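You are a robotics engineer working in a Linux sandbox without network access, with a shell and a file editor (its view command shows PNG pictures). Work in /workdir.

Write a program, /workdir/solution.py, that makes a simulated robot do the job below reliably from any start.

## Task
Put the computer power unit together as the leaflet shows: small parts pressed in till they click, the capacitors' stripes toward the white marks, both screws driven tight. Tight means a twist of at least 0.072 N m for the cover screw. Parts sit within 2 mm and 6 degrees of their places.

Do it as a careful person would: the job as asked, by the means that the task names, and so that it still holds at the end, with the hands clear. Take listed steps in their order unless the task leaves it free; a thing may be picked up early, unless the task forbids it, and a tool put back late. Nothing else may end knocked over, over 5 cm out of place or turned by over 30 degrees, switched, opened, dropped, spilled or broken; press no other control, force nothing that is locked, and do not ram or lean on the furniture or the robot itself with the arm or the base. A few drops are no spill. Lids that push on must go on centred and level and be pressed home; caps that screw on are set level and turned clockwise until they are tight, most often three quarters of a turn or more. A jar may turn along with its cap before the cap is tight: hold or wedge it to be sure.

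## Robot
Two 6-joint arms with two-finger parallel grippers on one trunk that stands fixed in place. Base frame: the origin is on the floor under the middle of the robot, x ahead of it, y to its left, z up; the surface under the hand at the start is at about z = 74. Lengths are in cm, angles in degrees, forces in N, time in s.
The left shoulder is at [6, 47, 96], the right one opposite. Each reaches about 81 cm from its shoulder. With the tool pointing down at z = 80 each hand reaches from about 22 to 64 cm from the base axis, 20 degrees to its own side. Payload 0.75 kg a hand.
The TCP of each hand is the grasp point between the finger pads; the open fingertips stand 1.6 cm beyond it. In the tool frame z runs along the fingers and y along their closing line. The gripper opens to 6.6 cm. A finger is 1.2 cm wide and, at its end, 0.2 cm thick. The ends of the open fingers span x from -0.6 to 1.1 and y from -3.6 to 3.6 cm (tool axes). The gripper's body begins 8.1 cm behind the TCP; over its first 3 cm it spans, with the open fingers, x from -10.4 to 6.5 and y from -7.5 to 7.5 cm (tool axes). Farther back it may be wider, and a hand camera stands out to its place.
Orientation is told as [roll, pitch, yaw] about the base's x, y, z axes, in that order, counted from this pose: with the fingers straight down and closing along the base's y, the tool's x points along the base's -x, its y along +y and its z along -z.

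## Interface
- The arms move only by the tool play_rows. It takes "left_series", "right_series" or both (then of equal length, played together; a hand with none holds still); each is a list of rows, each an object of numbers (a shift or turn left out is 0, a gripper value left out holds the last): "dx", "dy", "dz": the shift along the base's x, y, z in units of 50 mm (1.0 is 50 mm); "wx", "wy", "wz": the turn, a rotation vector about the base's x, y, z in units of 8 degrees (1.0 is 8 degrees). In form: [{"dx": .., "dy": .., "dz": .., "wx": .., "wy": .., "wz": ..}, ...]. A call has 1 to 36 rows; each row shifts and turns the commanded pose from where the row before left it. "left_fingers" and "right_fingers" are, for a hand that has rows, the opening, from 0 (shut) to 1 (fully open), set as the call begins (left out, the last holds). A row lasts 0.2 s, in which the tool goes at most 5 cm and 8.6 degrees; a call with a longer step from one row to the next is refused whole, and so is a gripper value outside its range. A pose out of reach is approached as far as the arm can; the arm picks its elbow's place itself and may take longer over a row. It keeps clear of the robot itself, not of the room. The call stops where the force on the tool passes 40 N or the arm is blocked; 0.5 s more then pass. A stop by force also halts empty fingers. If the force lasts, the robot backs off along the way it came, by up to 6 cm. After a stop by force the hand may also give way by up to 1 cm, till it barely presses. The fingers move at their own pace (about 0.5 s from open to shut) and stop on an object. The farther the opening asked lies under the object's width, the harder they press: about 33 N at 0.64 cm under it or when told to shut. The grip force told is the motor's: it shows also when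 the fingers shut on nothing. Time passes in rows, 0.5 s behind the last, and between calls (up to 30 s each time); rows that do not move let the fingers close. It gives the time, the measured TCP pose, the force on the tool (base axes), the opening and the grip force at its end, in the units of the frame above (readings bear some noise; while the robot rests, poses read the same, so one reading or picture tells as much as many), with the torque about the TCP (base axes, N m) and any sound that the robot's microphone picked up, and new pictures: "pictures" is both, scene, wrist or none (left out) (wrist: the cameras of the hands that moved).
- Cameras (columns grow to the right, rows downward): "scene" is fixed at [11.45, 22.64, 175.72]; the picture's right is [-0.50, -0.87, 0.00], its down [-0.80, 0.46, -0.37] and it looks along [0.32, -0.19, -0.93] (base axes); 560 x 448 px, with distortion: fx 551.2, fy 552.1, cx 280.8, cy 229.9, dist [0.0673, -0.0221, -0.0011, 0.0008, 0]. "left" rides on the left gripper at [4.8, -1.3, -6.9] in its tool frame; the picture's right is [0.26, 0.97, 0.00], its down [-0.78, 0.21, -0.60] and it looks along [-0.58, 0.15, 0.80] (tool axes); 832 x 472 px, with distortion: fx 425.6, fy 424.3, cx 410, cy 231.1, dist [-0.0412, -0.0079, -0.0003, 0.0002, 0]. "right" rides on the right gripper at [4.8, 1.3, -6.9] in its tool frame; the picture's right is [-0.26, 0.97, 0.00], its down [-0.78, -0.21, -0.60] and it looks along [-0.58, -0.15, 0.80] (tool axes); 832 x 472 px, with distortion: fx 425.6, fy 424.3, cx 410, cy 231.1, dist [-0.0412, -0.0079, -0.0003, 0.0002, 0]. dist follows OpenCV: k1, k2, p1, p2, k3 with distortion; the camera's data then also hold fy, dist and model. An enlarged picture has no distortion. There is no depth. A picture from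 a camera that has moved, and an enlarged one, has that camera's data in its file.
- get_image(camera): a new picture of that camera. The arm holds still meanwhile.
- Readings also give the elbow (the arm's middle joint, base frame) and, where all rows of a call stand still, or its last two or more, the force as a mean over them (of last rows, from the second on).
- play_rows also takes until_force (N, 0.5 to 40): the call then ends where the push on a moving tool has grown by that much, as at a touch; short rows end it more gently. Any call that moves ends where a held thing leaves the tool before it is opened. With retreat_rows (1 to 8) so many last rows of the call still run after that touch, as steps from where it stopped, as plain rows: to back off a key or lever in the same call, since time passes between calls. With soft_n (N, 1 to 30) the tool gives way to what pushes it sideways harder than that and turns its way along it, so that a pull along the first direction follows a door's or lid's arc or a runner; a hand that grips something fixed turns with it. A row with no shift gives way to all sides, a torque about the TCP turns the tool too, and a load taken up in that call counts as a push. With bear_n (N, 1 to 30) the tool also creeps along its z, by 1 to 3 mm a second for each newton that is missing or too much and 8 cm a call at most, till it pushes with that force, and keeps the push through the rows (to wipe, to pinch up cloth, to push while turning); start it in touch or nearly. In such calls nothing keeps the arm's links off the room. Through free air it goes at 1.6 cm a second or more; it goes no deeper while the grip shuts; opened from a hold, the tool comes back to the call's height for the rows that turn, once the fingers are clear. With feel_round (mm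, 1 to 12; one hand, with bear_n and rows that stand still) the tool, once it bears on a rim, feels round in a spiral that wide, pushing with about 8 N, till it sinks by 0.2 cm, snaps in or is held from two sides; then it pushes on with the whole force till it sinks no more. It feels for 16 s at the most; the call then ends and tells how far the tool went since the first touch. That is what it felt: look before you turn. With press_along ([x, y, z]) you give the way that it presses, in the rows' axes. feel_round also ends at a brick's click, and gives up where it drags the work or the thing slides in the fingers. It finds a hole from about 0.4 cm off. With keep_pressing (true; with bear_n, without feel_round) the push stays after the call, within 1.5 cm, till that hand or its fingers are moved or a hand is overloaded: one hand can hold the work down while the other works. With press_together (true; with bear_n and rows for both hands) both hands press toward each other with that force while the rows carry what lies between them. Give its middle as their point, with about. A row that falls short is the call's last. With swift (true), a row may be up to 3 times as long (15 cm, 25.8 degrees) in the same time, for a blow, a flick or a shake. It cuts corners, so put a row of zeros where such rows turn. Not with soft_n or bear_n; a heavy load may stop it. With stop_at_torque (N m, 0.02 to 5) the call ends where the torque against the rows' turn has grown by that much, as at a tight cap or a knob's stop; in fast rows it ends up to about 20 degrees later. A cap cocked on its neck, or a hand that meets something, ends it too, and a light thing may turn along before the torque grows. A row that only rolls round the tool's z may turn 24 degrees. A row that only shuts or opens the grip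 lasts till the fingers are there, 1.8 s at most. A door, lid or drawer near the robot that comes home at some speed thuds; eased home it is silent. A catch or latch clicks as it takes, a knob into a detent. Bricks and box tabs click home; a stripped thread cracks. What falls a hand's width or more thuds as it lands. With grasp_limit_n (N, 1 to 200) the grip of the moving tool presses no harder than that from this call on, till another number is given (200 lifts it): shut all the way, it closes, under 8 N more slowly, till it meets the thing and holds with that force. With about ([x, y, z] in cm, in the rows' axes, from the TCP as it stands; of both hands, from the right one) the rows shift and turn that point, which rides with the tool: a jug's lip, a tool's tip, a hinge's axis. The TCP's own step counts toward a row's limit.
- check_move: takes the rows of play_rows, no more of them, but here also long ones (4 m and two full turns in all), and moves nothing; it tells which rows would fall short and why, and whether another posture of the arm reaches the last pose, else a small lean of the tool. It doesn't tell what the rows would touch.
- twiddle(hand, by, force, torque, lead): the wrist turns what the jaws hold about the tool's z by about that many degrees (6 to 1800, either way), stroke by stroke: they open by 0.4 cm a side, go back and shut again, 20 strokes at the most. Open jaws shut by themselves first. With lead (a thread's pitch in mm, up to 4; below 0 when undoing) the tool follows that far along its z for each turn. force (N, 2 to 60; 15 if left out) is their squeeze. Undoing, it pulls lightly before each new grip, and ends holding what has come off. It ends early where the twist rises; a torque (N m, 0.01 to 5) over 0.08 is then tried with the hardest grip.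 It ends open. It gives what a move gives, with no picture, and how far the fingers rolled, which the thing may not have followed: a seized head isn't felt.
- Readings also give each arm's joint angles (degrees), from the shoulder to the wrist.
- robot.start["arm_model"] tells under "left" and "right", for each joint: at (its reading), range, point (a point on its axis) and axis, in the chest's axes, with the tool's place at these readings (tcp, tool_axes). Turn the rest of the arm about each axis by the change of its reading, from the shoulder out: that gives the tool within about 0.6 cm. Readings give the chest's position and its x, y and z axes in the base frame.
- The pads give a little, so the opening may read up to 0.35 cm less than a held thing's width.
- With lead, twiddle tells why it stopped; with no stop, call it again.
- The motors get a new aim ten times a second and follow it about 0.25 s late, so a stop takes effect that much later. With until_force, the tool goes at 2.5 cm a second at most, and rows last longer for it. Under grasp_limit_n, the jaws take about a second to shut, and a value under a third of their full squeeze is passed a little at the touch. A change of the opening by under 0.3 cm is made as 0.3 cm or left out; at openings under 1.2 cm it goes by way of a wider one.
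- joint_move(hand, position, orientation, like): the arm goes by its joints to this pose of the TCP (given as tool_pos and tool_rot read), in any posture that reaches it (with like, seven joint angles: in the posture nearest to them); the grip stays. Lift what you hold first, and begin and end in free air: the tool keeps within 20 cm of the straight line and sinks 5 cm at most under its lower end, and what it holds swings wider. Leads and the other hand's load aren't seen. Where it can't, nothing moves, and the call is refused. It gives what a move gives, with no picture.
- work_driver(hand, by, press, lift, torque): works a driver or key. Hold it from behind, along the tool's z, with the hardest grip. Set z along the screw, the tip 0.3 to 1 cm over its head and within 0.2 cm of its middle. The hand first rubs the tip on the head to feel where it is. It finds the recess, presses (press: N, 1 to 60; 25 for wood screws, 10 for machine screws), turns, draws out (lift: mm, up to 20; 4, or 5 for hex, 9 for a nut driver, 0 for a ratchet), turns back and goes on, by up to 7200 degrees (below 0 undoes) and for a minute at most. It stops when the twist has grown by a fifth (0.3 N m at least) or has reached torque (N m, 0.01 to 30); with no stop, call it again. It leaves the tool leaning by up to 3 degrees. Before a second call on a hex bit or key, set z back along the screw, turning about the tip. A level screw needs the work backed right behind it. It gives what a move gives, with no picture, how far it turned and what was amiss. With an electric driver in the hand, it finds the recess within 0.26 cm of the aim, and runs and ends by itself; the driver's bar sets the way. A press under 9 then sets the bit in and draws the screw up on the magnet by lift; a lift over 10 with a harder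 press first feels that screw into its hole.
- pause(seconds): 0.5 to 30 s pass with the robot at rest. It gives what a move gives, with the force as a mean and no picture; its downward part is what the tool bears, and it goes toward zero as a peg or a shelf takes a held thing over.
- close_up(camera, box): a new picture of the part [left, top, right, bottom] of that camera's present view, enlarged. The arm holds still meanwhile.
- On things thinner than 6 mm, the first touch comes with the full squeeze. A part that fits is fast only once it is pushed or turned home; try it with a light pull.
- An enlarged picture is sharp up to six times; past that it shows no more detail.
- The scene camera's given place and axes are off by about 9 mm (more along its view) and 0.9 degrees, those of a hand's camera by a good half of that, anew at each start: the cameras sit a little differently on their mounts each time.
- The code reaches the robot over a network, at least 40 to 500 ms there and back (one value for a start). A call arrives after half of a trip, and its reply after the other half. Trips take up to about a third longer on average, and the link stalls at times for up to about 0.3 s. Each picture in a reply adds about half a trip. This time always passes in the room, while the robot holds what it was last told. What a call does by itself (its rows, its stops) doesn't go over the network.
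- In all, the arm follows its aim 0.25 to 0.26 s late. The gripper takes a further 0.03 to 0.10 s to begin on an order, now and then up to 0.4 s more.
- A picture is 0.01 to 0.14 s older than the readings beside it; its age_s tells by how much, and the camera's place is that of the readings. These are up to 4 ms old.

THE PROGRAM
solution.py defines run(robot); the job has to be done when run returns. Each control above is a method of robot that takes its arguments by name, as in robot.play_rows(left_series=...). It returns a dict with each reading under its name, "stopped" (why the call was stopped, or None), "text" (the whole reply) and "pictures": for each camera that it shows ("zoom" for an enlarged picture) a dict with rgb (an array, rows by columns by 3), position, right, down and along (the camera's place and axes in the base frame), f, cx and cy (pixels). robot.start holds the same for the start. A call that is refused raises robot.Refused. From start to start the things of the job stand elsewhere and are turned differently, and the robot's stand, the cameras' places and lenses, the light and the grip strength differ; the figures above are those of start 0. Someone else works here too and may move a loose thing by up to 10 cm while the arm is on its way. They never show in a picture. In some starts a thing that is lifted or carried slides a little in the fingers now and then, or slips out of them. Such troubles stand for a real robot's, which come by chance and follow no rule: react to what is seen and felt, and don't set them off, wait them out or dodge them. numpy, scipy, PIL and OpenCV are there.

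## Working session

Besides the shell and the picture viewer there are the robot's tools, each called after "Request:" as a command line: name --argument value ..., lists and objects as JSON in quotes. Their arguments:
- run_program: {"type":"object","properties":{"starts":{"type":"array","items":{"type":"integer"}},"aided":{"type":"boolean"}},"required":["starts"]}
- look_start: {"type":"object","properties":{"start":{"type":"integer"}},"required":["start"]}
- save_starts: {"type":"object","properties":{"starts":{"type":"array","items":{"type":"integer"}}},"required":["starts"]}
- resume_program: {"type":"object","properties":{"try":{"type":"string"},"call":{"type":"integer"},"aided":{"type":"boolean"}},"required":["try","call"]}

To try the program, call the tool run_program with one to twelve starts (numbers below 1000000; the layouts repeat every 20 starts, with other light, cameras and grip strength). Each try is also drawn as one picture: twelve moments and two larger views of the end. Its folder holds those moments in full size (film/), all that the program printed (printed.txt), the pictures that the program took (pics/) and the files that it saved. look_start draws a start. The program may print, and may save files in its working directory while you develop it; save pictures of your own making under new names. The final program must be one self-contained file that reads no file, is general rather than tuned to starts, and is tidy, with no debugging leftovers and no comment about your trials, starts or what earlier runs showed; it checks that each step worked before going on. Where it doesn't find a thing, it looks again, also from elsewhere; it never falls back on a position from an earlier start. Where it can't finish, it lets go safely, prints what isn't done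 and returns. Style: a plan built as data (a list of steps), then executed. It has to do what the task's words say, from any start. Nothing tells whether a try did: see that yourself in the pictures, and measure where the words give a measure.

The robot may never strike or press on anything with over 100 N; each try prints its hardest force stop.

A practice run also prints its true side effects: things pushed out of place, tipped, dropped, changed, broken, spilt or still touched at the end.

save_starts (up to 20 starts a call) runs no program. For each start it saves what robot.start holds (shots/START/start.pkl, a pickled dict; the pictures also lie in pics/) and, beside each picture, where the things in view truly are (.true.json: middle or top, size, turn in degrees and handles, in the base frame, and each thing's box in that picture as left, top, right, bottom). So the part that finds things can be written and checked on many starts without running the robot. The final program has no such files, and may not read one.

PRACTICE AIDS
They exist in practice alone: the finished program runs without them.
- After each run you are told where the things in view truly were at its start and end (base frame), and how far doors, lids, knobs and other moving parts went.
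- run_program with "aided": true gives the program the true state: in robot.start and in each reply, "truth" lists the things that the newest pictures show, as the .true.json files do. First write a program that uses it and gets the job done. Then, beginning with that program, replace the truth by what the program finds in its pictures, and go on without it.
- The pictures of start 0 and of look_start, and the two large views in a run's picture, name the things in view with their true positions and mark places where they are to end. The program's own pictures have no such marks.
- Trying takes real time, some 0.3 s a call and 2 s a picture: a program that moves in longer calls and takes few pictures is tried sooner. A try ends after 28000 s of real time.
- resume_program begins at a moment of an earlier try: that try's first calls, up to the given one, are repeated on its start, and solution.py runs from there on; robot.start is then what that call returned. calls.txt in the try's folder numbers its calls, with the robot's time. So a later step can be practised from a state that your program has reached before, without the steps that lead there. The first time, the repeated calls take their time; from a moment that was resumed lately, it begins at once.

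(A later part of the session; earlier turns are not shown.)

```bash
cd /workdir && cat src/j_moving.py
```

```text
# ---------------------------------------------------------------- moving

PARKED = pose((28, 48, 110), tool_rotation(0))


def for_side(tool, side):
    """A pose of the left hand in the base frame, mirrored where it is for the right one."""
    mirror = np.diag([1, SIDES[side], 1, 1])
    return mirror @ tool @ mirror


def swing_high(arm, tool):
    """Go to a pose in the base frame that lies high over the table, before anything is known."""
    raised = arm.kinematics.backward(shifted(arm.reading, max(0.0, 106 - arm.reading[2, 3]) * Z))
    raised = raised if np.isfinite(raised).all() else arm.joints - (0, 10, 0, 0, 0, 0)
    if not arm.follow([*arch(arm.joints, raised, 0), *arch(raised, arm.kinematics.backward(for_side(tool, arm.side)), 3)]):
        raise Trouble(f'the {arm.side} arm cannot move freely')


def carry_to(scene, arm, goal, opening=None):
    """Take a hand, and what it holds, to a pose by a way that is clear."""
    outline, hold = hand_outline(arm.opening), scene.hold
    if opening is not None:
        outline = np.vstack([outline, hand_outline(opening)[:2 * len(FINGER)]])
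    if hold and hold.arm is arm:
        mesh = MESHES[kind_of(hold.name)]
        points = carry(hold.in_hand(), surface_points(mesh, int(45 * mesh.radius))[0])
        outline = np.vstack([outline, np.c_[points, np.ones(len(points))]])
    path = way_to(arm, goal, scene.terrain(arm), outline)
    if path is None:
        raise Trouble(f'the {arm.side} hand finds no clear way')
    fingers = {} if opening is None else {arm.side + '_fingers': min(opening / FULL_OPENING, 1.0)}
    stretching = np.flatnonzero(np.diff([joints[2] < 50 for joints in path], prepend=arm.joints[2] < 50))
    for leg in np.split(path, stretching[:1]):
        if len(leg) and not arm.follow(list(leg), **fingers):
            raise Trouble(f'the {arm.side} hand was stopped on its way')


def park(scene, arm):
    if norm(gap(arm.reading, for_side(PARKED, arm.side))[:3]) > 8:
        carry_to(scene, arm, arm.ends()[0] @ for_side(PARKED, arm.side))


def travel(scene, arm, goal, opening=None):
    """Take a hand to a pose once the other hand has left the bench."""
    for other in scene.arms.values():
        if other is not arm:
            park(scene, other)
    carry_to(scene, arm, goal, opening)


def tip_error(arm, goal, point):
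    """The step that is left to the goal, for a point given in the tool's axes."""
    return gap(arm.tool() @ pose(point), goal @ pose(point))


def glide(arm, goal, pace=0.5):
    """Move the hand straight to a pose nearby; tells whether nothing stopped it."""
    return arm.follow(straight(arm, arm.tool(), goal, pace))


def inch(arm, step, point, shoulder, rows=1, **options):
    """Make a small step with the wrist, which is finest, and with the shoulder if told; the other joints stay stuck."""
    used, weights = [1, 3, 4, 5][not shoulder:], np.array([1, 1, 1 if shoulder else 0.1, 0.02, 0.02, 0.05])
    effect, change = lever(arm.tool()[:3, :3] @ point) @ arm.jacobian(), np.zeros(6)
    change[used] = np.linalg.lstsq(effect[:, used] * weights[:, None], step * weights, rcond=None)[0]
    return arm.follow([arm.joints + change * (k + 1) / rows for k in range(rows)], fine=True, **options)


def lower(arm, goal, point, rows=4):
    """Let a point of the hand down to a goal that it may touch something on the way to."""
    return inch(arm, tip_error(arm, goal, point), point, True, rows, touching=True)


def trim(arm, goal, point, tolerance, height=0.25):
    """Bring a point of the hand to its goal, within a tolerance sideways and another in height."""
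    for _ in range(10):
        error = tip_error(arm, goal, point)
        if norm(error[:2]) > 0.6 or abs(error[2]) > 1.5 or norm(error[3:]) > 2.0:
            glide(arm, goal)
        elif norm(error[:2]) > tolerance or abs(error[2]) > height:
            inch(arm, 0.85 * error, point, abs(error[2]) > height, 1 + int(abs(error[2]) / 0.3))
        else:
            break


def bearing(arm, point, force, joints=None):
    """The lead of the joints that makes a point of the hand push down with a force."""
    effect = lever(arm.tool(joints)[:3, :3] @ point) @ arm.jacobian(joints)
    return -np.degrees(effect[2]) * force / 100 / STIFFNESS


def touch_down(arm, goal, point):
    """Let a point of the hand down in short steps till it bears on something; tells whether it got as low as a goal first.

    A step that stalls is followed by a plain push, since more steps would drag the point sideways.
    """
    left, force = -tip_error(arm, goal, point)[2], 0.0
    while left > 0.05 and force <= 5.0:
        if force:
            arm.follow([arm.joints], True, bearing(arm, point, force)[None], fine=True)
        else:
            inch(arm, np.r_[-np.clip(left, 0.15, 0.25) * Z, 0, 0, 0], point, True, touching=True)
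        before, left = left, -tip_error(arm, goal, point)[2]
        force = 0.0 if before - left > 0.09 else force + 2.5
    return left < 0.15


def press(arm, point, most):
    """Push down with a point of the hand, harder and harder, till a snap is heard. The wrist is kept from yielding.

    The robot stops a push at 40 N, so the hardest ones are short.
    """
    start, lead, stiffening = arm.joints, arm.lead - arm.push, np.zeros(6)
    for force in (5, 10, 15, 20, 25, 30, 42, 54):
        if force > most or arm.clicked:
            break
        resting = start + lead
        pushing = resting + bearing(arm, point, force) + stiffening
        arm.play([pushing] * 3 if force <= 30 else [resting] * 3 + [pushing] * 2 + [resting])
        stiffening += (start - arm.joints) * (0, 0, 0, 1, 1, 0) * (force <= 30)
    arm.play([arm.joints + lead] * 2)
    arm.push = np.zeros(6)


# ---------------------------------------------------------------- looking round

OVERVIEWS = [pose((25, 20, 113), tool_rotation(-15, -10)), pose((30, 16, 112), tool_rotation(-5, -5))]
SURVEY_SPOTS = {'left': [(7, 30), (-8, 28), (10, 8), (-9, 6)], 'right': [(-9, -6), (10, -8), (9, -30), (-7, -22)]}
PARTS = ['board', 'cover', 'fan', 'capacitor 1', 'capacitor 2', 'choke', 'card', 'fuse', 'screw 1', 'screw 2']
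VIEW_ROTATIONS = np.array([tool_rotation(yaw, lean, roll) for yaw in range(-180, 180, 20)
                           for lean in (-36, -24, -12, 0, 12, 24, 36) for roll in (-15, 0, 15)])
NUDGED = spread_of(0.06, 0.06, 0.03, 0.7, 0.7, 1.5)


def poses_with(point, target):
    """Tool poses of many rotations that bring a point of the hand to a target."""
    tools = np.tile(np.eye(4), (len(VIEW_ROTATIONS), 1, 1))
    tools[:, :3, :3], tools[:, :3, 3] = VIEW_ROTATIONS, target - VIEW_ROTATIONS @ point
    return tools


def viewpoints(scene, arm, target, distance, slants):
    """For each slant, the handiest poses from which a hand's camera sees a point from about that way."""
    terrain, ray = scene.terrain(arm), unit(FINGERTIP - arm.mount[:3, 3])
    tools = poses_with(arm.mount[:3, 3] + distance * ray, target)
    joints = arm.joints_for(tools)
    cost = strain(joints) + 0.004 * np.abs(joints - arm.joints).sum(1)
    fine = np.flatnonzero(np.isfinite(cost))
    fine = fine[(terrain.clearance(tools[fine], hand_outline(FULL_OPENING), 3) > 0)
                & (terrain.forearm_clearance(arm, joints[fine]) > 0)]
    tools = tools[fine]
    cost = cost[fine] + 12 * ~scene.terrain(arm, ['driver']).in_sight((tools @ arm.mount)[:, :3, 3], target)
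    choices = []
    for slant in slants:
        total = cost + (np.degrees(np.arccos(np.clip(-tools[:, :3, :3] @ ray @ unit(slant), -1, 1))) / 18)**2
        choices += [(total[k], arm, tools[k]) for k in np.argsort(total)[:4]]
    return choices


def go_and_see(scene, arms, target, distance, slants=(Z,)):
    """Bring the handiest of these hands to where it sees a point; returns that arm, or None."""
    choices = [choice for arm in arms for choice in viewpoints(scene, arm, np.asarray(target, float), distance, slants)]
    for _, arm, tool in sorted(choices, key=lambda choice: choice[0]):
        if arm.may_reach(arm.joints_for(tool)):
            travel(scene, arm, tool, FULL_OPENING)
            return arm
    return None


def take_stock(scene, arm, fit):
    """Forget the loose parts that a wide view shows to be gone, and look in it for those that are missing."""
    if not scene.registered(fit):
        return
    for name in PARTS:
        share, count = fit.support(name)
        if count > 25 and share < 0.3 and scene.beliefs[name].parent == 'world':
            scene.forget(name)
    given_up = set()
    for name in PARTS:
        if name not in scene.beliefs and kind_of(name) not in given_up and not spot_part(scene, arm, fit.views[0], name):
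            given_up.add(kind_of(name))


def look_down(scene, arms, spot, distance=27, slant=Z):
    arm = go_and_see(scene, arms, spot, distance, [slant])
    if arm:
        take_stock(scene, arm, scene.look(arm))
    return arm


def get_bearings(scene):
    """Calibrate each hand's camera high over the bench, find the bench with it, and look the bench over."""
    swing_high(scene.arms['right'], PARKED)
    for arm in scene.arms.values():
        for tool in OVERVIEWS:
            swing_high(arm, tool)
            try:
                fit = scene.register(arm, scene.calibrate_camera(arm))
                break
            except Trouble:
                if tool is OVERVIEWS[-1]:
                    raise
        take_stock(scene, arm, fit)
        for spot in SURVEY_SPOTS[arm.side]:
            look_down(scene, [arm], (*spot, 0))
        park(scene, arm)


def top_of(scene, name):
    """The middle of a part's top, where it is or was last seen."""
    place, mesh = scene.pose_of(name) if name in scene.beliefs else scene.last_seen[name], MESHES[kind_of(name)]
    return np.r_[carry(place, mesh.middle)[:2], carry(place, mesh.points)[:, 2].max() - 0.3]


def find(scene, name):
    """Make sure from above that a part is where it was; if it or a tall part has gone, search the bench."""
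    def lost():
        return sorted({name, *TALL_PARTS} - set(scene.beliefs))

    near = top_of(scene, name) if name in scene.beliefs or name in scene.last_seen else np.zeros(3)
    near[2] = near[2] * (name in scene.beliefs)
    arm = look_down(scene, scene.arms.values(), near)
    if arm and name in scene.beliefs and norm(top_of(scene, name) - near) < 1 and not is_big(kind_of(name)):
        with contextlib.suppress(Trouble):
            see_resting(scene, arm, name, False)
    spots = sorted(corners((-10, 1, 12), range(-32, 33, 13), [0]), key=lambda spot: norm(spot - near))
    for slant, spot in itertools.product((Z, Z + 0.5 * Y), spots):
        if not lost():
            return
        look_down(scene, scene.arms.values(), spot, 25, slant)
    if lost():
        raise Trouble(f'the {lost()[0]} is not to be found')


def see_resting(scene, arm, name, wide=True):
    """Look at a part that lies free, and make sure that it is still there."""
    scene.loosen(name, NUDGED)
    fit = scene.look(arm, scene.outline_of(name, 2.0), wide, name)
    if fit.support(name)[0] < 0.5:
        scene.lose_track(name)
        raise Trouble(f'the {name} is not where it was')
    return fit


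def examine(scene, name):
    """Look at the marked face of a fan or capacitor, to tell which way round it is."""
    face = scene.pose_of(name)[:3, 1 if name == 'fan' else 2]
    slants = [Z] if abs(face[2]) > 0.7 else [Z + face, Z - face]
    for distance in (15, 19, 23):
        arm = go_and_see(scene, scene.arms.values(), top_of(scene, name), distance + MESHES[kind_of(name)].radius, slants)
        views = see_resting(scene, arm, name).views if arm else None
        place = facing_shown(scene, views[-1], name) if arm else None
        if place is not None:
            scene.put(name, scene.beliefs[name].parent, place, (0.08, 0.08, 0.08, 2, 2, 2))
            scene.adopt(arm, scene.fit(arm, views).refine(5, 4))
            return
    raise Trouble(f'no picture shows which way round the {name} is')
```

```bash
cd /workdir && cat src/k_handling.py
```

```text
# ---------------------------------------------------------------- handling

# A part rides on parent at one of the seats. Its foot gets there by way of the gates, which are shifts from the seat.
# It is held up at the height rim if it misses its way in, and sinks below the height inside if it finds it.
# It is let go at the height drop, and pressed with up to force, at its top if by the fingertips.
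Fitting = namedtuple('Fitting', 'parent seats rim inside gates drop force top snaps', defaults=((), 0.0, 0, None, False))
CARD_HOLDER = Fitting('world', [HELD_READY['card'][0]], rim=1.6, inside=0.9, drop=0.2)
FINGER_FRICTION = 30
# Where the way in is felt for: along the camera's line of sight, which is least sure, and across it.
PROBES = 0.16 * np.array([(0, 0), (0, 0), (1, 0), (-1, 0), (0, 1), (0, -1), (2, 0), (-2, 0), (1, 1), (-1, -1), (1, -1), (-1, 1)])


def gates_of(fitting):
    return np.array([*fitting.gates, (0, 0, fitting.rim + 0.45)])


class Hold:
    """A part in a hand, from taking it up to letting it go."""

    def __init__(self, scene, arm, name, grasp):
        self.scene, self.arm, self.name, self.grasp = scene, arm, name, grasp
        self.rest, self.pinch = scene.pose_of(name), carry(inverse(grasp.tool), grasp.point)

    def in_hand(self):
        return self.scene.beliefs[self.name].mean

    def tool_for(self, place, shift=(0, 0, 0)):
        """The pose of the hand that brings the part to a place."""
        return shifted(place, shift) @ inverse(self.in_hand())

    def as_held(self):
        """The grasp as it has turned out."""
        return self.grasp._replace(tool=inverse(self.in_hand()), span=self.arm.gape())

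    def grips(self):
        """Whether the fingers stand as far apart as they do round the part."""
        return max(self.grasp.width - 0.45, 0.08) < self.arm.opening < self.grasp.span + 0.25

    def doubt(self, in_hand, scale):
        """How far the part may have slid between the fingers, mostly up or down, and turned about where they pinch it."""
        to_origin, slide = lever(in_hand[:3, 3] - self.pinch), np.r_[0.09 * self.arm.tool()[2, :3] * (1, 0, 1), 0, 0, 0]
        return scale**2 * to_origin @ (spread_of(0.02, 0.03, 0.02, 0.7, 3.0, 0.7) + np.outer(slide, slide)) @ to_origin.T

    def widest_opening(self, tool):
        """How far the fingers can open round the part without touching what stands next to it."""
        terrain, least = self.scene.terrain(self.arm), min(self.grasp.span + 2 * LEAST_PLAY, FULL_OPENING)
        for opening in np.arange(roomy_opening(self.grasp), least, -0.2):
            outline = hand_outline(opening)
            if terrain.clearance(tool[None], outline - np.outer(outline[:, 3] == 0, (0, 0, 0.16, 0)), 1)[0] > 0:
                return opening
        return least

    def see(self, around=(), wide=False, shift=0.7):
        """Look at the part together with what lies around its goal, allowing that it has shifted so much in the hand."""
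        scene, arm, name = self.scene, self.arm, self.name
        if not self.grips():
            raise Trouble(f'the {name} has slipped')
        scene.loosen(name, self.doubt(self.in_hand(), shift))
        around = np.vstack([scene.outline_of(name, 0.5), *around])
        return scene.look(arm, around, wide, name, 0.55 if shift < 1 else 1.0).support(name)[0]

    def pick(self):
        """Take the part and lift it clear of its place."""
        scene, arm, name, grasp, pinch = self.scene, self.arm, self.name, self.grasp, self.pinch

        def goal(height):
            return shifted(scene.pose_of(name) @ grasp.tool, height * Z)

        opening = self.widest_opening(goal(0))
        travel(scene, arm, goal(3.5), opening)
        see_resting(scene, arm, name)
        glide(arm, goal(1.4))
        trim(arm, goal(1.1), pinch, 0.15, 0.45)
        see_resting(scene, arm, name, False)
        trim(arm, goal(-tip_error(arm, goal(0), pinch)[2]), pinch, 0.08)
        trim(arm, goal(0), pinch, 0.1, 0.12)
        arm.set_opening(0.0, 5)
        if not self.grips():
            arm.set_opening(opening, 4)
            glide(arm, goal(3.5))
            scene.lose_track(name)
            raise Trouble(f'the fingers did not close on the {name}')
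        before = inverse(arm.tool()) @ scene.pose_of(name)
        squared = 1.0 if arm.opening < grasp.width + 0.15 else 0.4
        rotation = turn(squared * np.degrees(np.cross(before[:3, :3] @ grasp.axis, Y))) @ before[:3, :3]
        in_hand = pose(carry(before, grasp.point) * (1, 0, 1) - rotation @ grasp.point, rotation)
        doubt = self.doubt(in_hand, 0.7) + spread_of(0.05, 0, 0.05, 0, 0, 0)
        scene.beliefs[name] = Belief(name, arm.side, in_hand, doubt * (1 + 4 * (grasp.span - grasp.width))**2)
        scene.hold = self
        if not glide(arm, shifted(arm.tool(), 3.0 * Z)):
            raise Trouble(f'the {name} does not come up')
        self.see()

    def let_go(self, parent):
        """Open the fingers where the part now rests, and raise them clear of it."""
        self.scene.put(self.name, parent, self.scene.pose_of(self.name), (0.1, 0.1, 0.1, 2, 2, 2))
        self.scene.hold = None
        self.arm.set_opening(self.widest_opening(self.arm.tool()), 4)
        glide(self.arm, shifted(self.arm.tool(), 3.0 * Z))

    def set_down(self, place):
        """Rest the part on the bench."""
        scene, arm, name, pinch = self.scene, self.arm, self.name, self.pinch
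        travel(scene, arm, self.tool_for(place, 2.0 * Z))
        self.see(wide=True)
        glide(arm, self.tool_for(place, 0.7 * Z))
        trim(arm, self.tool_for(place, 0.5 * Z), pinch, 0.3, 0.3)
        inch(arm, tip_error(arm, self.tool_for(place, -0.15 * Z), pinch) * (0, 0, 1, 1, 1, 1), pinch, True, 4, touching=True)
        self.let_go('world')
        scene.put(name, 'world', shifted(place, (scene.pose_of(name) - place)[:3, 3] * (1, 1, 0)), resting_doubt(kind_of(name)))
        see_resting(scene, arm, name)

    def has_slid(self, place):
        """Whether the part sits so askew in the fingers that the hand has no room to bring it to a place."""
        slide = gap(self.grasp.tool @ pose(self.pinch), self.as_held().tool @ pose(self.pinch))
        if norm(slide[:3]) < 0.25 and norm(slide[3:]) < 6:
            return False
        return np.isinf(grasp_costs(self.arm, self.scene.terrain(self.arm), place[None], [self.as_held()], 1.0)[0, 0])

    def insert(self, seat, fitting):
        """Take the part through its gates, feel for its way in, press it and let go."""
        scene, arm, name = self.scene, self.arm, self.name

        def place():
            return scene.pose_of(fitting.parent) @ seat

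        def goal(shift):
            return self.tool_for(place(), shift)

        def look(wide=False, shift=0.7):
            around = [scene.outline_of(name, 1.5, place())]
            if self.see(around, wide, shift) < 0.5 and not is_big(kind_of(name)) and self.see(around, True, 3.0) < 0.5:
                raise Trouble(f'the {name} has turned in the fingers')
            return gap(place(), scene.pose_of(name))[:3]

        def foot():
            return self.in_hand()[:3, 3]

        def is_inside(miss):
            return norm((miss - aim)[:2]) < 0.35 and miss[2] < inside

        gates, aim, inside = gates_of(fitting), np.zeros(3), fitting.inside
        travel(scene, arm, goal(gates[0] + 1.5 * Z))
        look(True)
        ray = unit(scene.pose_of(name)[:3, 3] - (arm.tool() @ arm.mount)[:3, 3])
        for probe in np.c_[PROBES, np.zeros(len(PROBES))] @ turn(heading(ray) * Z).T:
            if self.has_slid(shifted(place(), fitting.drop * Z)):
                raise Trouble(f'the {name} has slid in the fingers')
            for gate in gates + aim + probe:
                glide(arm, goal(gate))
                trim(arm, goal(gate), foot(), 0.15)
                look()
                trim(arm, goal(gate), foot(), 0.05, 0.25)
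            if fitting.rim - fitting.drop > 2 and touch_down(arm, goal((fitting.rim - 0.7) * Z), foot()):
                glide(arm, goal((fitting.drop + 0.7) * Z), 0.3)
            touch_down(arm, goal((fitting.drop - 0.25) * Z), foot())
            miss = look()
            if arm.clicked or is_inside(miss):
                press(arm, self.pinch, min(fitting.force, FINGER_FRICTION) * (not fitting.drop))
                if arm.clicked or not fitting.snaps or is_inside(miss := look(shift=3.0)):
                    break
            elif abs(miss[2] - fitting.rim) < 0.45:
                # The part stands on the rim. What its height is seen wrong by tells the error along the line of sight.
                aim = np.clip((miss[2] - fitting.rim) * np.r_[ray[:2] * ray[2] / (ray[2]**2 + 0.04), 1], -0.35, 0.35)
                inside = max(inside, miss[2] - (fitting.rim - fitting.inside) / 2 - 0.04)
            gates, inside = gates[-1:], max(inside, min(inside + 0.03, fitting.inside + 0.15))
            glide(arm, shifted(arm.tool(), max(gates[0, 2] + aim[2] - miss[2], 0.5) * Z))
        else:
            raise Trouble(f'the {name} does not go in')
        self.let_go(fitting.parent)
        scene.put(name, fitting.parent, place(), (0.1, 0.1, 0.1 + 0.15 * fitting.drop, 1, 1, 1))

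    def put_aside(self):
        """Put the part on a free spot where it is easily taken again, or note that it has slipped out."""
        scene, arm, name = self.scene, self.arm, self.name
        arm.set_opening(0.0)
        if arm.opening < 0.08:
            scene.forget(name)
            scene.hold = None
            return
        self.grasp = self.as_held()._replace(width=arm.gape())
        if name == 'card' and is_upright(self.rest):
            self.insert(CARD_HOLDER.seats[0], CARD_HOLDER)
            return
        places = staging_places(kind_of(name), scene.terrain(arm), self.rest)
        costs = np.min([grasp_costs(arm, scene.terrain(arm), pose(height * Z) @ places, [self.grasp], 3.0)[:, 0] + 10 * height
                        for height in (0.4, 0.8, 1.3)], 0)
        costs += 0.03 * np.linalg.norm(places[:, :3, 3] - arm.tool()[:3, 3], axis=1)
        best = np.argsort(costs)[:24]
        costs = costs[best] + np.minimum(handiness(scene, name, places[best]), 10)
        if np.isinf(costs.min(initial=np.inf)):
            raise Trouble(f'there is no place to put the {name} down')
        self.set_down(places[best[np.argmin(costs)]])

    def abandon(self):
        """Lower the part onto whatever is under it, and let go."""
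        scene, arm = self.scene, self.arm
        points = np.vstack([carry(scene.pose_of(self.name), MESHES[kind_of(self.name)].points),
                            carry(arm.tool(), hand_outline(arm.opening)[:, :3])])
        glide(arm, shifted(arm.tool(), -max(scene.terrain(arm).room(points, 0).min(), 0) * Z))
        self.let_go('world')


def push_home(scene, name, spot, force):
    """Press on a spot of a part with shut fingertips; returns the arm that did."""
    place, parent = scene.beliefs[name].mean, scene.beliefs[name].parent
    arms, tools = list(scene.arms.values()), poses_with(FINGERTIP, carry(scene.pose_of(name), spot) + 0.3 * Z)
    leans = np.degrees(np.arccos(-tools[:, 2, 2]))
    costs = [stance_costs(arm, scene.terrain(arm), tools, 0.0, 3.0) + (leans / 25)**2 for arm in arms]
    side, best = np.unravel_index(np.argmin(costs), np.shape(costs))
    if np.isinf(costs[side][best]):
        raise Trouble(f'no fingertip reaches the top of the {name}')

    def goal(height):
        top = carry(scene.pose_of(name), spot)
        top[2] = max(top[2], carry(scene.pose_of(parent) @ place, spot)[2])
        return poses_with(FINGERTIP, top + height * Z)[best]

    arm = arms[side]
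    travel(scene, arm, goal(2.0), 2.5)
    see_resting(scene, arm, name)
    arm.set_opening(0.0)
    glide(arm, goal(0.9))
    trim(arm, goal(0.7), FINGERTIP, 0.12, 0.3)
    touch_down(arm, goal(-0.7), FINGERTIP)
    press(arm, FINGERTIP, force)
    glide(arm, goal(3.0))
    arm.set_opening(3.0)
    return arm


def free_seats(scene, name, fitting):
    """The seats that no other part of the kind has taken."""
    taken = [belief.mean for other, belief in scene.beliefs.items()
             if other != name and kind_of(other) == kind_of(name) and belief.parent == fitting.parent]
    return np.array([seat for seat in fitting.seats if all(norm((seat - place)[:2, 3]) > 1 for place in taken)])


def sits_right(scene, arm, name, fitting):
    """Whether a hand that is over a part sees it in one of its seats."""
    scene.loosen(name, NUDGED)
    seen = scene.look(arm, scene.outline_of(name, 2.0), True, name).support(name)[0] > 0.4
    misses = [gap(seat, scene.beliefs[name].mean) for seat in fitting.seats]
    return seen and any(norm(miss[:2]) < 0.2 and miss[2] < 0.35 and norm(miss[3:5]) < 5 and abs(miss[5]) < 8 for miss in misses)


def persist(scene, attempt, *arguments):
    """Repeat an attempt till it tells that it is done; after a setback, empty the hand and start over."""
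    setbacks = []
    for count in range(20):
        try:
            if scene.hold and count:
                scene.hold.put_aside()
            if attempt(scene, *arguments):
                return
        except Trouble as trouble:
            print(f'Setback: {trouble}.')
            setbacks.append(str(trouble))
            if setbacks.count(str(trouble)) > 3:
                raise
    raise Trouble('it takes too many moves')


def hands_empty(scene):
    return scene.hold is None


def take_up(scene, name, move):
    hold = Hold(scene, move.arm, name, move.grasp)
    with shunning(move.arm, hold.rest @ move.grasp.tool):
        hold.pick()
    return hold


@contextlib.contextmanager
def shunning(arm, tool):
    """If what is done here goes wrong, other poses of the hand are preferred from now on."""
    try:
        yield
    except Trouble:
        arm.failed_poses.append(tool)
        raise


def free_up(scene, names):
    """Take up a part that would be hard to get at once the unit is shut; tells whether none is left that can be."""
    for name in names:
        if name not in scene.beliefs:
            find(scene, name)
        if handiness(scene, name, [scene.pose_of(name)])[0] > CRAMPED:
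            find(scene, name)
            move = plan_fetch(scene, name)
            if move:
                take_up(scene, name, move)
                return False
    return True


def install(scene, name, fitting):
    """Move a part to its seat, or to the bench where one grasp cannot do it; tells whether it is seated."""
    find(scene, name)
    if kind_of(name) in ('fan', 'capacitor'):
        examine(scene, name)
    goals = pose(fitting.drop * Z) @ scene.pose_of(fitting.parent) @ free_seats(scene, name, fitting)
    move = plan_move(scene, name, goals, gates_of(fitting)[0][2] + 1.5 - fitting.drop)
    if not move:
        move = plan_fetch(scene, name)
        if not move:
            raise Trouble(f'no hand can take the {name}')
        take_up(scene, name, move)
        return False
    seat = inverse(scene.pose_of(fitting.parent)) @ shifted(move.target, -fitting.drop * Z)
    hold, arm = take_up(scene, name, move), move.arm
    for other in scene.arms.values():
        other.clicked = False
    with shunning(arm, move.target @ move.grasp.tool):
        if not move.final:
            hold.set_down(move.target)
            return False
        hold.insert(seat, fitting)
    if fitting.top and not arm.clicked:
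        arm = push_home(scene, name, fitting.top, fitting.force)
    if fitting.snaps and not arm.clicked:
        raise Trouble(f'the {name} has not clicked')
    if not fitting.snaps and not sits_right(scene, arm, name, fitting):
        raise Trouble(f'the {name} does not sit right')
    scene.put(name, fitting.parent, scene.pose_of(fitting.parent) @ seat, (0.05, 0.05, 0.03, *[2 / MESHES[kind_of(name)].radius] * 3))
    return True
```

```bash
cd /workdir && cat src/l_screws.py src/m_plan.py
```

```text
# ---------------------------------------------------------------- screws
# The fingertips run a screw down, which takes many turns; the driver then tightens it. Both work
# in clockwise strokes about the screw's axis, with the hand leaning where the screw is far away.

HEADINGS = np.arange(0, 360, 5)
SPINS = np.array([pose(rotation=turn(angle * Z)) for angle in HEADINGS])
COVER_TOP, SHANK, HEAD_TOP, PITCH, FREE_RUN = 7.76, 1.18, 1.56, 0.07, 2300
TUBE_MOUTH, HANDLE_HEIGHT, HANDLE_WIDTH, DRIVER_LEAN = 7.54, 16.3, 3.3, 55
DRIVING_FORCE, TIGHT_TWIST = 10, 0.25
Stroke = namedtuple('Stroke', 'cost first span')


def about(centre, angle, hold):
    """The tool pose that a hold has on an upright axis through centre, at a heading."""
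    return pose(centre, turn(angle * Z)) @ hold


def heading_costs(arm, terrain, centre, hold, opening, lift=1.0):
    """How awkward a hold is at each of the headings. A joint that whirls, or an arm at full stretch, is hard to steer."""
    tools = pose(centre) @ SPINS @ hold
    joints, cost = arm.joints_for(tools), stance_costs(arm, terrain, tools, opening, lift)
    with np.errstate(invalid='ignore'):
        jump, stretch = np.abs(joints - np.roll(joints, 1, 0)).max(1), joints[:, 2] - UPPER_ARM_BEND
        return np.where(jump < 20, cost + (jump / 12)**2 + (np.maximum(22 - stretch, 0) / 2.5)**2, np.inf)


def best_stroke(costs, spans, haste):
    """The stroke that best weighs an easy way and an easy start against a long span."""
    strokes = []
    for span in spans:
        total = np.mean([np.roll(costs, k) for k in range(span // 5 + 1)], 0) + 1.5 * costs + haste / span
        strokes.append(Stroke(total.min(), HEADINGS[np.argmin(total)], span))
    return min(strokes)


def swing(arm, centre, hold, start, end, point=None, force=0.0):
    """Turn a hold about an upright axis from one heading to another, bearing down with a point of the hand if told."""
    angles = np.linspace(start, end, int(abs(end - start) / 6) + 2)[1:]
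    path = arm.joints_for(np.array([about(centre, angle, hold) for angle in angles]))
    return arm.follow(path, force > 0, np.array([bearing(arm, point, force, joints) for joints in path]) if force else None)


def hole_of(scene, name):
    """The cover's hole that a screw stands in, in the cover's axes."""
    return np.sign(scene.beliefs[name].mean[0, 3] * SCREW_HOLE[0]) * np.array([*SCREW_HOLE, 0])


def reckon_screw(scene, name, turned):
    """Believe a screw to stand in its hole, as deep as that many degrees have taken it."""
    height = COVER_TOP - SHANK + max(FREE_RUN - turned, 0) / 360 * PITCH
    scene.put(name, 'cover', scene.pose_of('cover') @ pose(hole_of(scene, name) + height * Z), (0.03, 0.03, 0.05, 0.5, 0.5, 0.5))


def finger_hold(lean):
    """The tool pose for pinching a head on the z axis with the fingertips on z = 0, and the point that pinches."""
    rotation, pinch = tool_rotation(0, lean), FINGERTIP + lean / 70 * X
    rise = (0.5 - abs(lean) / 70) * abs(math.sin(math.radians(lean)))
    return pose(rise * Z - rotation @ pinch, rotation), pinch


def run_down(scene, name):
    """Turn a screw in with the fingertips till it is finger-tight; they slip on it from then on."""
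    def centre(height):
        return carry(scene.pose_of('cover'), hole_of(scene, name) + (COVER_TOP + height) * Z)

    def offer(arm, terrain, lean):
        stroke = best_stroke(heading_costs(arm, terrain, centre(0.5), finger_hold(lean)[0], 2.2), range(50, 171, 20), 300)
        return stroke.cost + (lean / 30)**2, stroke, arm, lean

    terrains = [(arm, scene.terrain(arm, [name])) for arm in scene.arms.values()]
    offers = [offer(arm, terrain, lean) for arm, terrain in terrains for lean in (0, 15, -15, 25, -25, 35, -35)]
    cost, (_, first, span), arm, lean = min(offers, key=lambda entry: entry[0])
    if np.isinf(cost):
        raise Trouble(f'no hand can turn the {name}')
    (hold, pinch), turned, misses = finger_hold(lean), 0.0, 0
    travel(scene, arm, about(centre(2.5), first, hold), 2.2)
    while turned < 1.15 * FREE_RUN:
        reckon_screw(scene, name, turned)
        scene.look(arm, scene.outline_of(name, 1.0), not turned)
        trim(arm, about(centre(0.3), first, hold), pinch, 0.08, 0.25)
        lower(arm, about(centre(-0.2), first, hold), pinch, 2)
        arm.set_opening(0.0, 4)
        gained = 0.0
        if 0.6 < arm.opening < 1.0:
            swing(arm, centre(-0.05), hold, first, first - span, pinch, 2.0)
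            gained = span + tip_error(arm, about(centre(0), first - span, hold), pinch)[5]
        arm.set_opening(2.2, 3)
        swing(arm, centre(0.6), hold, first - gained, first)
        turned, misses = turned + max(gained - 5, 0), 0 if gained > 20 else misses + 1
        if misses > 5:
            raise Trouble(f'the fingers get no grip on the {name}')
    glide(arm, about(centre(3.0), first, hold))
    reckon_screw(scene, name, turned)
    return True


class Driver(Hold):
    """The screwdriver, held aslant in the right hand. The left hand's camera watches its tip."""

    def __init__(self, scene, angle):
        """Take the driver from its tube, at a heading that is a given one to within quarter turns, or at any."""
        arm, handle = scene.arms['right'], HANDLE_HEIGHT * Z
        scene.loosen('driver', spread_of(0.2, 0.2, 0.05, 1.5, 1.5, 0))
        if go_and_see(scene, [arm], carry(scene.pose_of('driver'), handle), 24, [Z - Y, Z - X]):
            scene.look(arm, scene.outline_of('driver', 2.0), True, 'driver')
        hold, place = pose(handle, tool_rotation(0, DRIVER_LEAN)) @ pose(-0.2 * X), scene.pose_of('driver')
        costs = heading_costs(arm, scene.terrain(arm), place[:3, 3], hold, 5.0, TUBE_MOUTH + 4)
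        if angle is not None:
            costs += (wrapped(4 * (HEADINGS - angle)) / 8)**2
        self.helper, self.taken_at = scene.arms['left'], HEADINGS[np.argmin(costs)]
        tool = about((0, 0, 0), self.taken_at - heading(place[:3, 0]), hold)
        super().__init__(scene, arm, 'driver', Grasp(tool, handle, tool[:3, 1], HANDLE_WIDTH, HANDLE_WIDTH, 0))
        self.pick()

    def grips(self):
        return HANDLE_WIDTH - 1.2 < self.arm.opening < HANDLE_WIDTH + 0.25

    def tip(self):
        return self.in_hand()[:3, 3]

    def hold(self):
        """The tool pose that stands the driver upright on the origin."""
        up = self.in_hand()[:3, 2]
        across = unit(Y - up * up[1])
        rotation = np.array([np.cross(across, up), across, up])
        return pose(-rotation @ self.tip(), rotation)

    def look(self, target, shift, wide=False):
        """Look at the tip and a target under it, allowing that the driver has shifted so much in the hand."""
        scene, arm = self.scene, self.arm
        arm.crept(arm.read, scene.robot.pause(seconds=0.5))
        if not self.grips():
            raise Trouble('the driver has slipped')
        scene.loosen('driver', self.doubt(self.in_hand(), shift) + spread_of(0.03, 0.03, 0.03, 0.1, 0.1, 0.1))
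        around = np.vstack([target + corners(*[(-1.5, 1.5)] * 3), scene.pose_of('driver')[:3, 3] + 3 * Z])
        if scene.look(self.helper, around, wide, 'driver').support('driver')[0] < 0.45:
            raise Trouble('the driver has turned in the fingers')

    def watch(self, target):
        """Bring the helper's camera to see the tip over a target from two sides in turn."""
        scene, helper = self.scene, self.helper
        slants = [turn(angle * Z) @ X + rise * Z for angle in range(45, 200, 22) for rise in (0.7, 1.2)]
        choices = sorted((choice for distance in (28, 38) for choice in viewpoints(scene, helper, target, distance, slants)),
                         key=lambda choice: choice[0])
        ways = [unit((tool @ helper.mount)[:3, 3] - target) for _, _, tool in choices]
        pairs = [(choices[j][0] + choices[k][0] + 40 * max(ways[j] @ ways[k] - 0.8, 0), k, j)
                 for j, k in itertools.combinations(range(len(choices)), 2)]
        scene.loosen('driver', spread_of(0.2, 0.2, 0.2, 0.5, 0.5, 0.1))
        for shift, k in zip((0.7, 0.0), min(pairs, default=())[1:]):
            carry_to(scene, helper, choices[k][2], FULL_OPENING)
            self.look(target, shift, True)

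    def seat(self, head, angle):
        """Lower the tip into the recess of the head that head() locates, and press on it."""
        def goal(height):
            return about(head() + height * Z, angle, self.hold())

        for _ in range(6):
            for height in (0.35, 0.15):
                trim(self.arm, goal(height), self.tip(), 0.07, 0.2)
                self.look(head(), 0.03)
            lower(self.arm, goal(-0.45), self.tip())
            self.look(head(), 0.1)
            miss = self.scene.pose_of('driver')[:3, 3] - head()
            if norm(miss[:2]) < 0.15 and miss[2] < 0.05:
                self.arm.follow([self.arm.joints] * 3, True, np.array([bearing(self.arm, self.tip(), DRIVING_FORCE)] * 3))
                self.look(head(), 0.3)
                return
            glide(self.arm, goal(0.8))
            self.look(head(), 0.15)
        raise Trouble('the driver does not find the recess')

    def twists(self, centre, first, span, force):
        """Turn clockwise in small steps, as far as the arm reaches; yields each heading and the twist read there."""
        hold = self.hold()
        for angle in range(first - 5, first - span - 1, -5):
            if not self.arm.joints_for(about(centre, angle, hold))[2] > UPPER_ARM_BEND + 8:
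                return
            swing(self.arm, centre, hold, angle + 5, angle, self.tip(), force)
            yield angle, self.arm.reply['right_moment'][2]

    def stroke(self, head):
        """Drive a screw by one stroke; returns whether it came tight, and how far the hand turned.

        The joints' friction shows in the twist, so the stroke is first made in free air.
        """
        scene, arm = self.scene, self.arm
        costs = heading_costs(arm, scene.terrain(arm), head() + 0.5 * Z, self.hold(), HANDLE_WIDTH)
        cost, first, span = best_stroke(costs, range(30, 131, 10), 400)
        if np.isinf(cost):
            raise Trouble('the driver does not reach the screw')
        travel(scene, arm, about(head() + 1.5 * Z, first, self.hold()))
        idle = dict(self.twists(head() + 1.5 * Z, first, span, 0.0))
        swing(arm, head() + 1.5 * Z, self.hold(), min(idle, default=first), first)
        self.watch(head())
        self.seat(head, first)
        park(scene, self.helper)
        tight, angle, before = False, first, 0.0
        for angle, twist in self.twists(head() - 0.3 * Z, first, first - min(idle, default=first), DRIVING_FORCE):
            twist -= max(idle[angle], np.median(list(idle.values())))
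            tight, before = min(twist, before + 0.1) > TIGHT_TWIST, twist
            if tight:
                break
        swing(arm, head() - 0.3 * Z, self.hold(), angle, angle + 10, self.tip(), 3.0)
        self.draw_out(angle + 10)
        return tight, first - angle

    def draw_out(self, angle):
        """Lift the bit out of the recess, turning it to and fro under a growing pull if it sticks."""
        arm, start = self.arm, self.scene.pose_of('driver')[:3, 3]
        for count in range(8):
            arm.ease()
            goal = about(start + (0.9 + 0.4 * count) * Z, angle - 4 * (count % 2), self.hold())
            arm.follow(straight(arm, arm.tool(), goal, 0.3), True)
            if self.scene.pose_of('driver')[2, 3] > start[2] + 0.6:
                glide(arm, shifted(arm.tool(), 1.2 * Z))
                return
        raise Trouble('the bit does not come out of the screw')

    def put_aside(self):
        """Stand the driver in its tube, turned as it was."""
        scene, arm, stand = self.scene, self.arm, np.array([*DRIVER_STAND, 0])

        def goal(height):
            return about(stand + height * Z, self.taken_at, self.hold())

        travel(scene, arm, goal(TUBE_MOUTH + 1.5))
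        self.watch(stand + TUBE_MOUTH * Z)
        for _ in range(4):
            trim(arm, goal(TUBE_MOUTH + 0.6), self.tip(), 0.1)
            lower(arm, goal(TUBE_MOUTH - 0.9), self.tip())
            self.look(stand + TUBE_MOUTH * Z, 0.1)
            miss = scene.pose_of('driver')[:3, 3] - stand
            if norm(miss[:2]) < 0.6 and miss[2] < TUBE_MOUTH - 0.4:
                break
            glide(arm, goal(TUBE_MOUTH + 1.0))
            self.look(stand + TUBE_MOUTH * Z, 0.3)
        else:
            raise Trouble('the driver does not find its tube')
        park(scene, self.helper)
        glide(arm, goal(0.7))
        lower(arm, goal(-0.1), self.tip())
        self.let_go('world')
        glide(arm, shifted(arm.tool(), 4.0 * Z))


def tighten(scene, name):
    """Drive a screw till its twist rises.

    The bit takes the cross only every quarter turn. Where a stroke is shorter than that, the driver
    is taken anew, so that the next stroke goes on where the last one ended.
    """
    angle = None

    def attempt(scene):
        nonlocal angle
        driver = scene.hold or Driver(scene, angle)
        for _ in range(4):
            tight, span = driver.stroke(lambda: carry(scene.pose_of(name), HEAD_TOP * Z))
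            if tight or span < 100:
                break
        angle = driver.taken_at + span - 10
        return tight

    persist(scene, attempt)
# ---------------------------------------------------------------- the plan


def spun(position, count):
    """Seats at one position, turned in so many even steps."""
    return [pose(position, turn(360 * k / count * Z)) for k in range(count)]


SCREWS = ['screw 1', 'screw 2']
SCREW_SEATS = [seat for sign in (1, -1) for seat in spun((sign * SCREW_HOLE[0], sign * SCREW_HOLE[1], COVER_TOP - 0.72), 24)]
SCREW_FITTING = Fitting('cover', SCREW_SEATS, rim=0.78, inside=0.22, drop=0.2)
BOARD_GATES = [(0, -0.5, 8.6), (0, -0.5, 6.2), (0, 0.1, 4.8), (0, 0.1, 2.5)]

PLAN = [
    ('look the bench over', get_bearings),
    ('have the screws within reach', persist, free_up, SCREWS),
    ('set the supply board on its pegs', persist, install, 'board',
     Fitting('case', spun(BOARD_SEAT, 1), rim=0.95, inside=0.5, gates=BOARD_GATES, force=15)),
    ('press in the fuse', persist, install, 'fuse',
     Fitting('board', spun((*FUSE_CLIPS, 1.07), 1), rim=0.52, inside=0.36, force=42, top=(0, 0, 0.31), snaps=True)),
    ('press in the choke', persist, install, 'choke',
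     Fitting('board', spun((*CHOKE_SOCKET, 0.08), 2), rim=0.55, inside=0.25, force=54, top=(0, 0, 3.31), snaps=True)),
    ('press in the control card', persist, install, 'card',
     Fitting('board', spun((*CARD_SLOT, 0.15), 1), rim=0.56, inside=0.36, force=42, top=(0, 0, 4.63), snaps=True)),
    ('press in the first capacitor', persist, install, 'capacitor 1',
     Fitting('board', spun((*RINGS[1], 0.08), 1), rim=0.42, inside=0.3, force=42, top=(0, 0, 4.0), snaps=True)),
    ('press in the second capacitor', persist, install, 'capacitor 2',
     Fitting('board', spun((*RINGS[0], 0.08), 1), rim=0.42, inside=0.3, force=42, top=(0, 0, 4.0), snaps=True)),
    ('slide in the fan', persist, install, 'fan',
     Fitting('case', spun((*FAN_SLOT, 0.25), 1), rim=4.8, inside=2.2, gates=[(0, 0.45, 8.7)], drop=1.6, force=20, top=(0, 0, 8.02))),
    ('have the screws within reach still', persist, free_up, SCREWS),
    ('put on the cover', persist, install, 'cover',
     Fitting('case', spun(COVER_SEAT, 2), rim=0.8, inside=0.6, gates=[(0, 0, 8.3)], force=10)),
    ('set the first screw in its hole', persist, install, 'screw 1', SCREW_FITTING),
    ('run the first screw down', persist, run_down, 'screw 1'),
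    ('set the second screw in its hole', persist, install, 'screw 2', SCREW_FITTING),
    ('run the second screw down', persist, run_down, 'screw 2'),
    ('drive the first screw tight', tighten, 'screw 1'),
    ('drive the second screw tight', tighten, 'screw 2'),
    ('put the driver back', persist, hands_empty),
]


def abandon_part(scene):
    if scene.hold:
        scene.hold.abandon()


def leave(scene):
    """Get the hands empty and clear of the work."""
    for step, *arguments in [(persist, hands_empty), (abandon_part,)] + [(park, arm) for arm in scene.arms.values()]:
        try:
            step(scene, *arguments)
        except Exception as trouble:
            print(f'Trouble in clearing the hands: {trouble}.')


def carry_out(scene, steps):
    for number, (title, step, *arguments) in enumerate(steps):
        try:
            step(scene, *arguments)
        except Exception as trouble:
            print(f'Could not {title}: {trouble}.')
            print('Not done:', '; '.join(step[0] for step in steps[number:]) + '.')
            break
        print(f'Done: {title}.')
    leave(scene)


def run(robot):
    carry_out(Scene(robot), PLAN)
```

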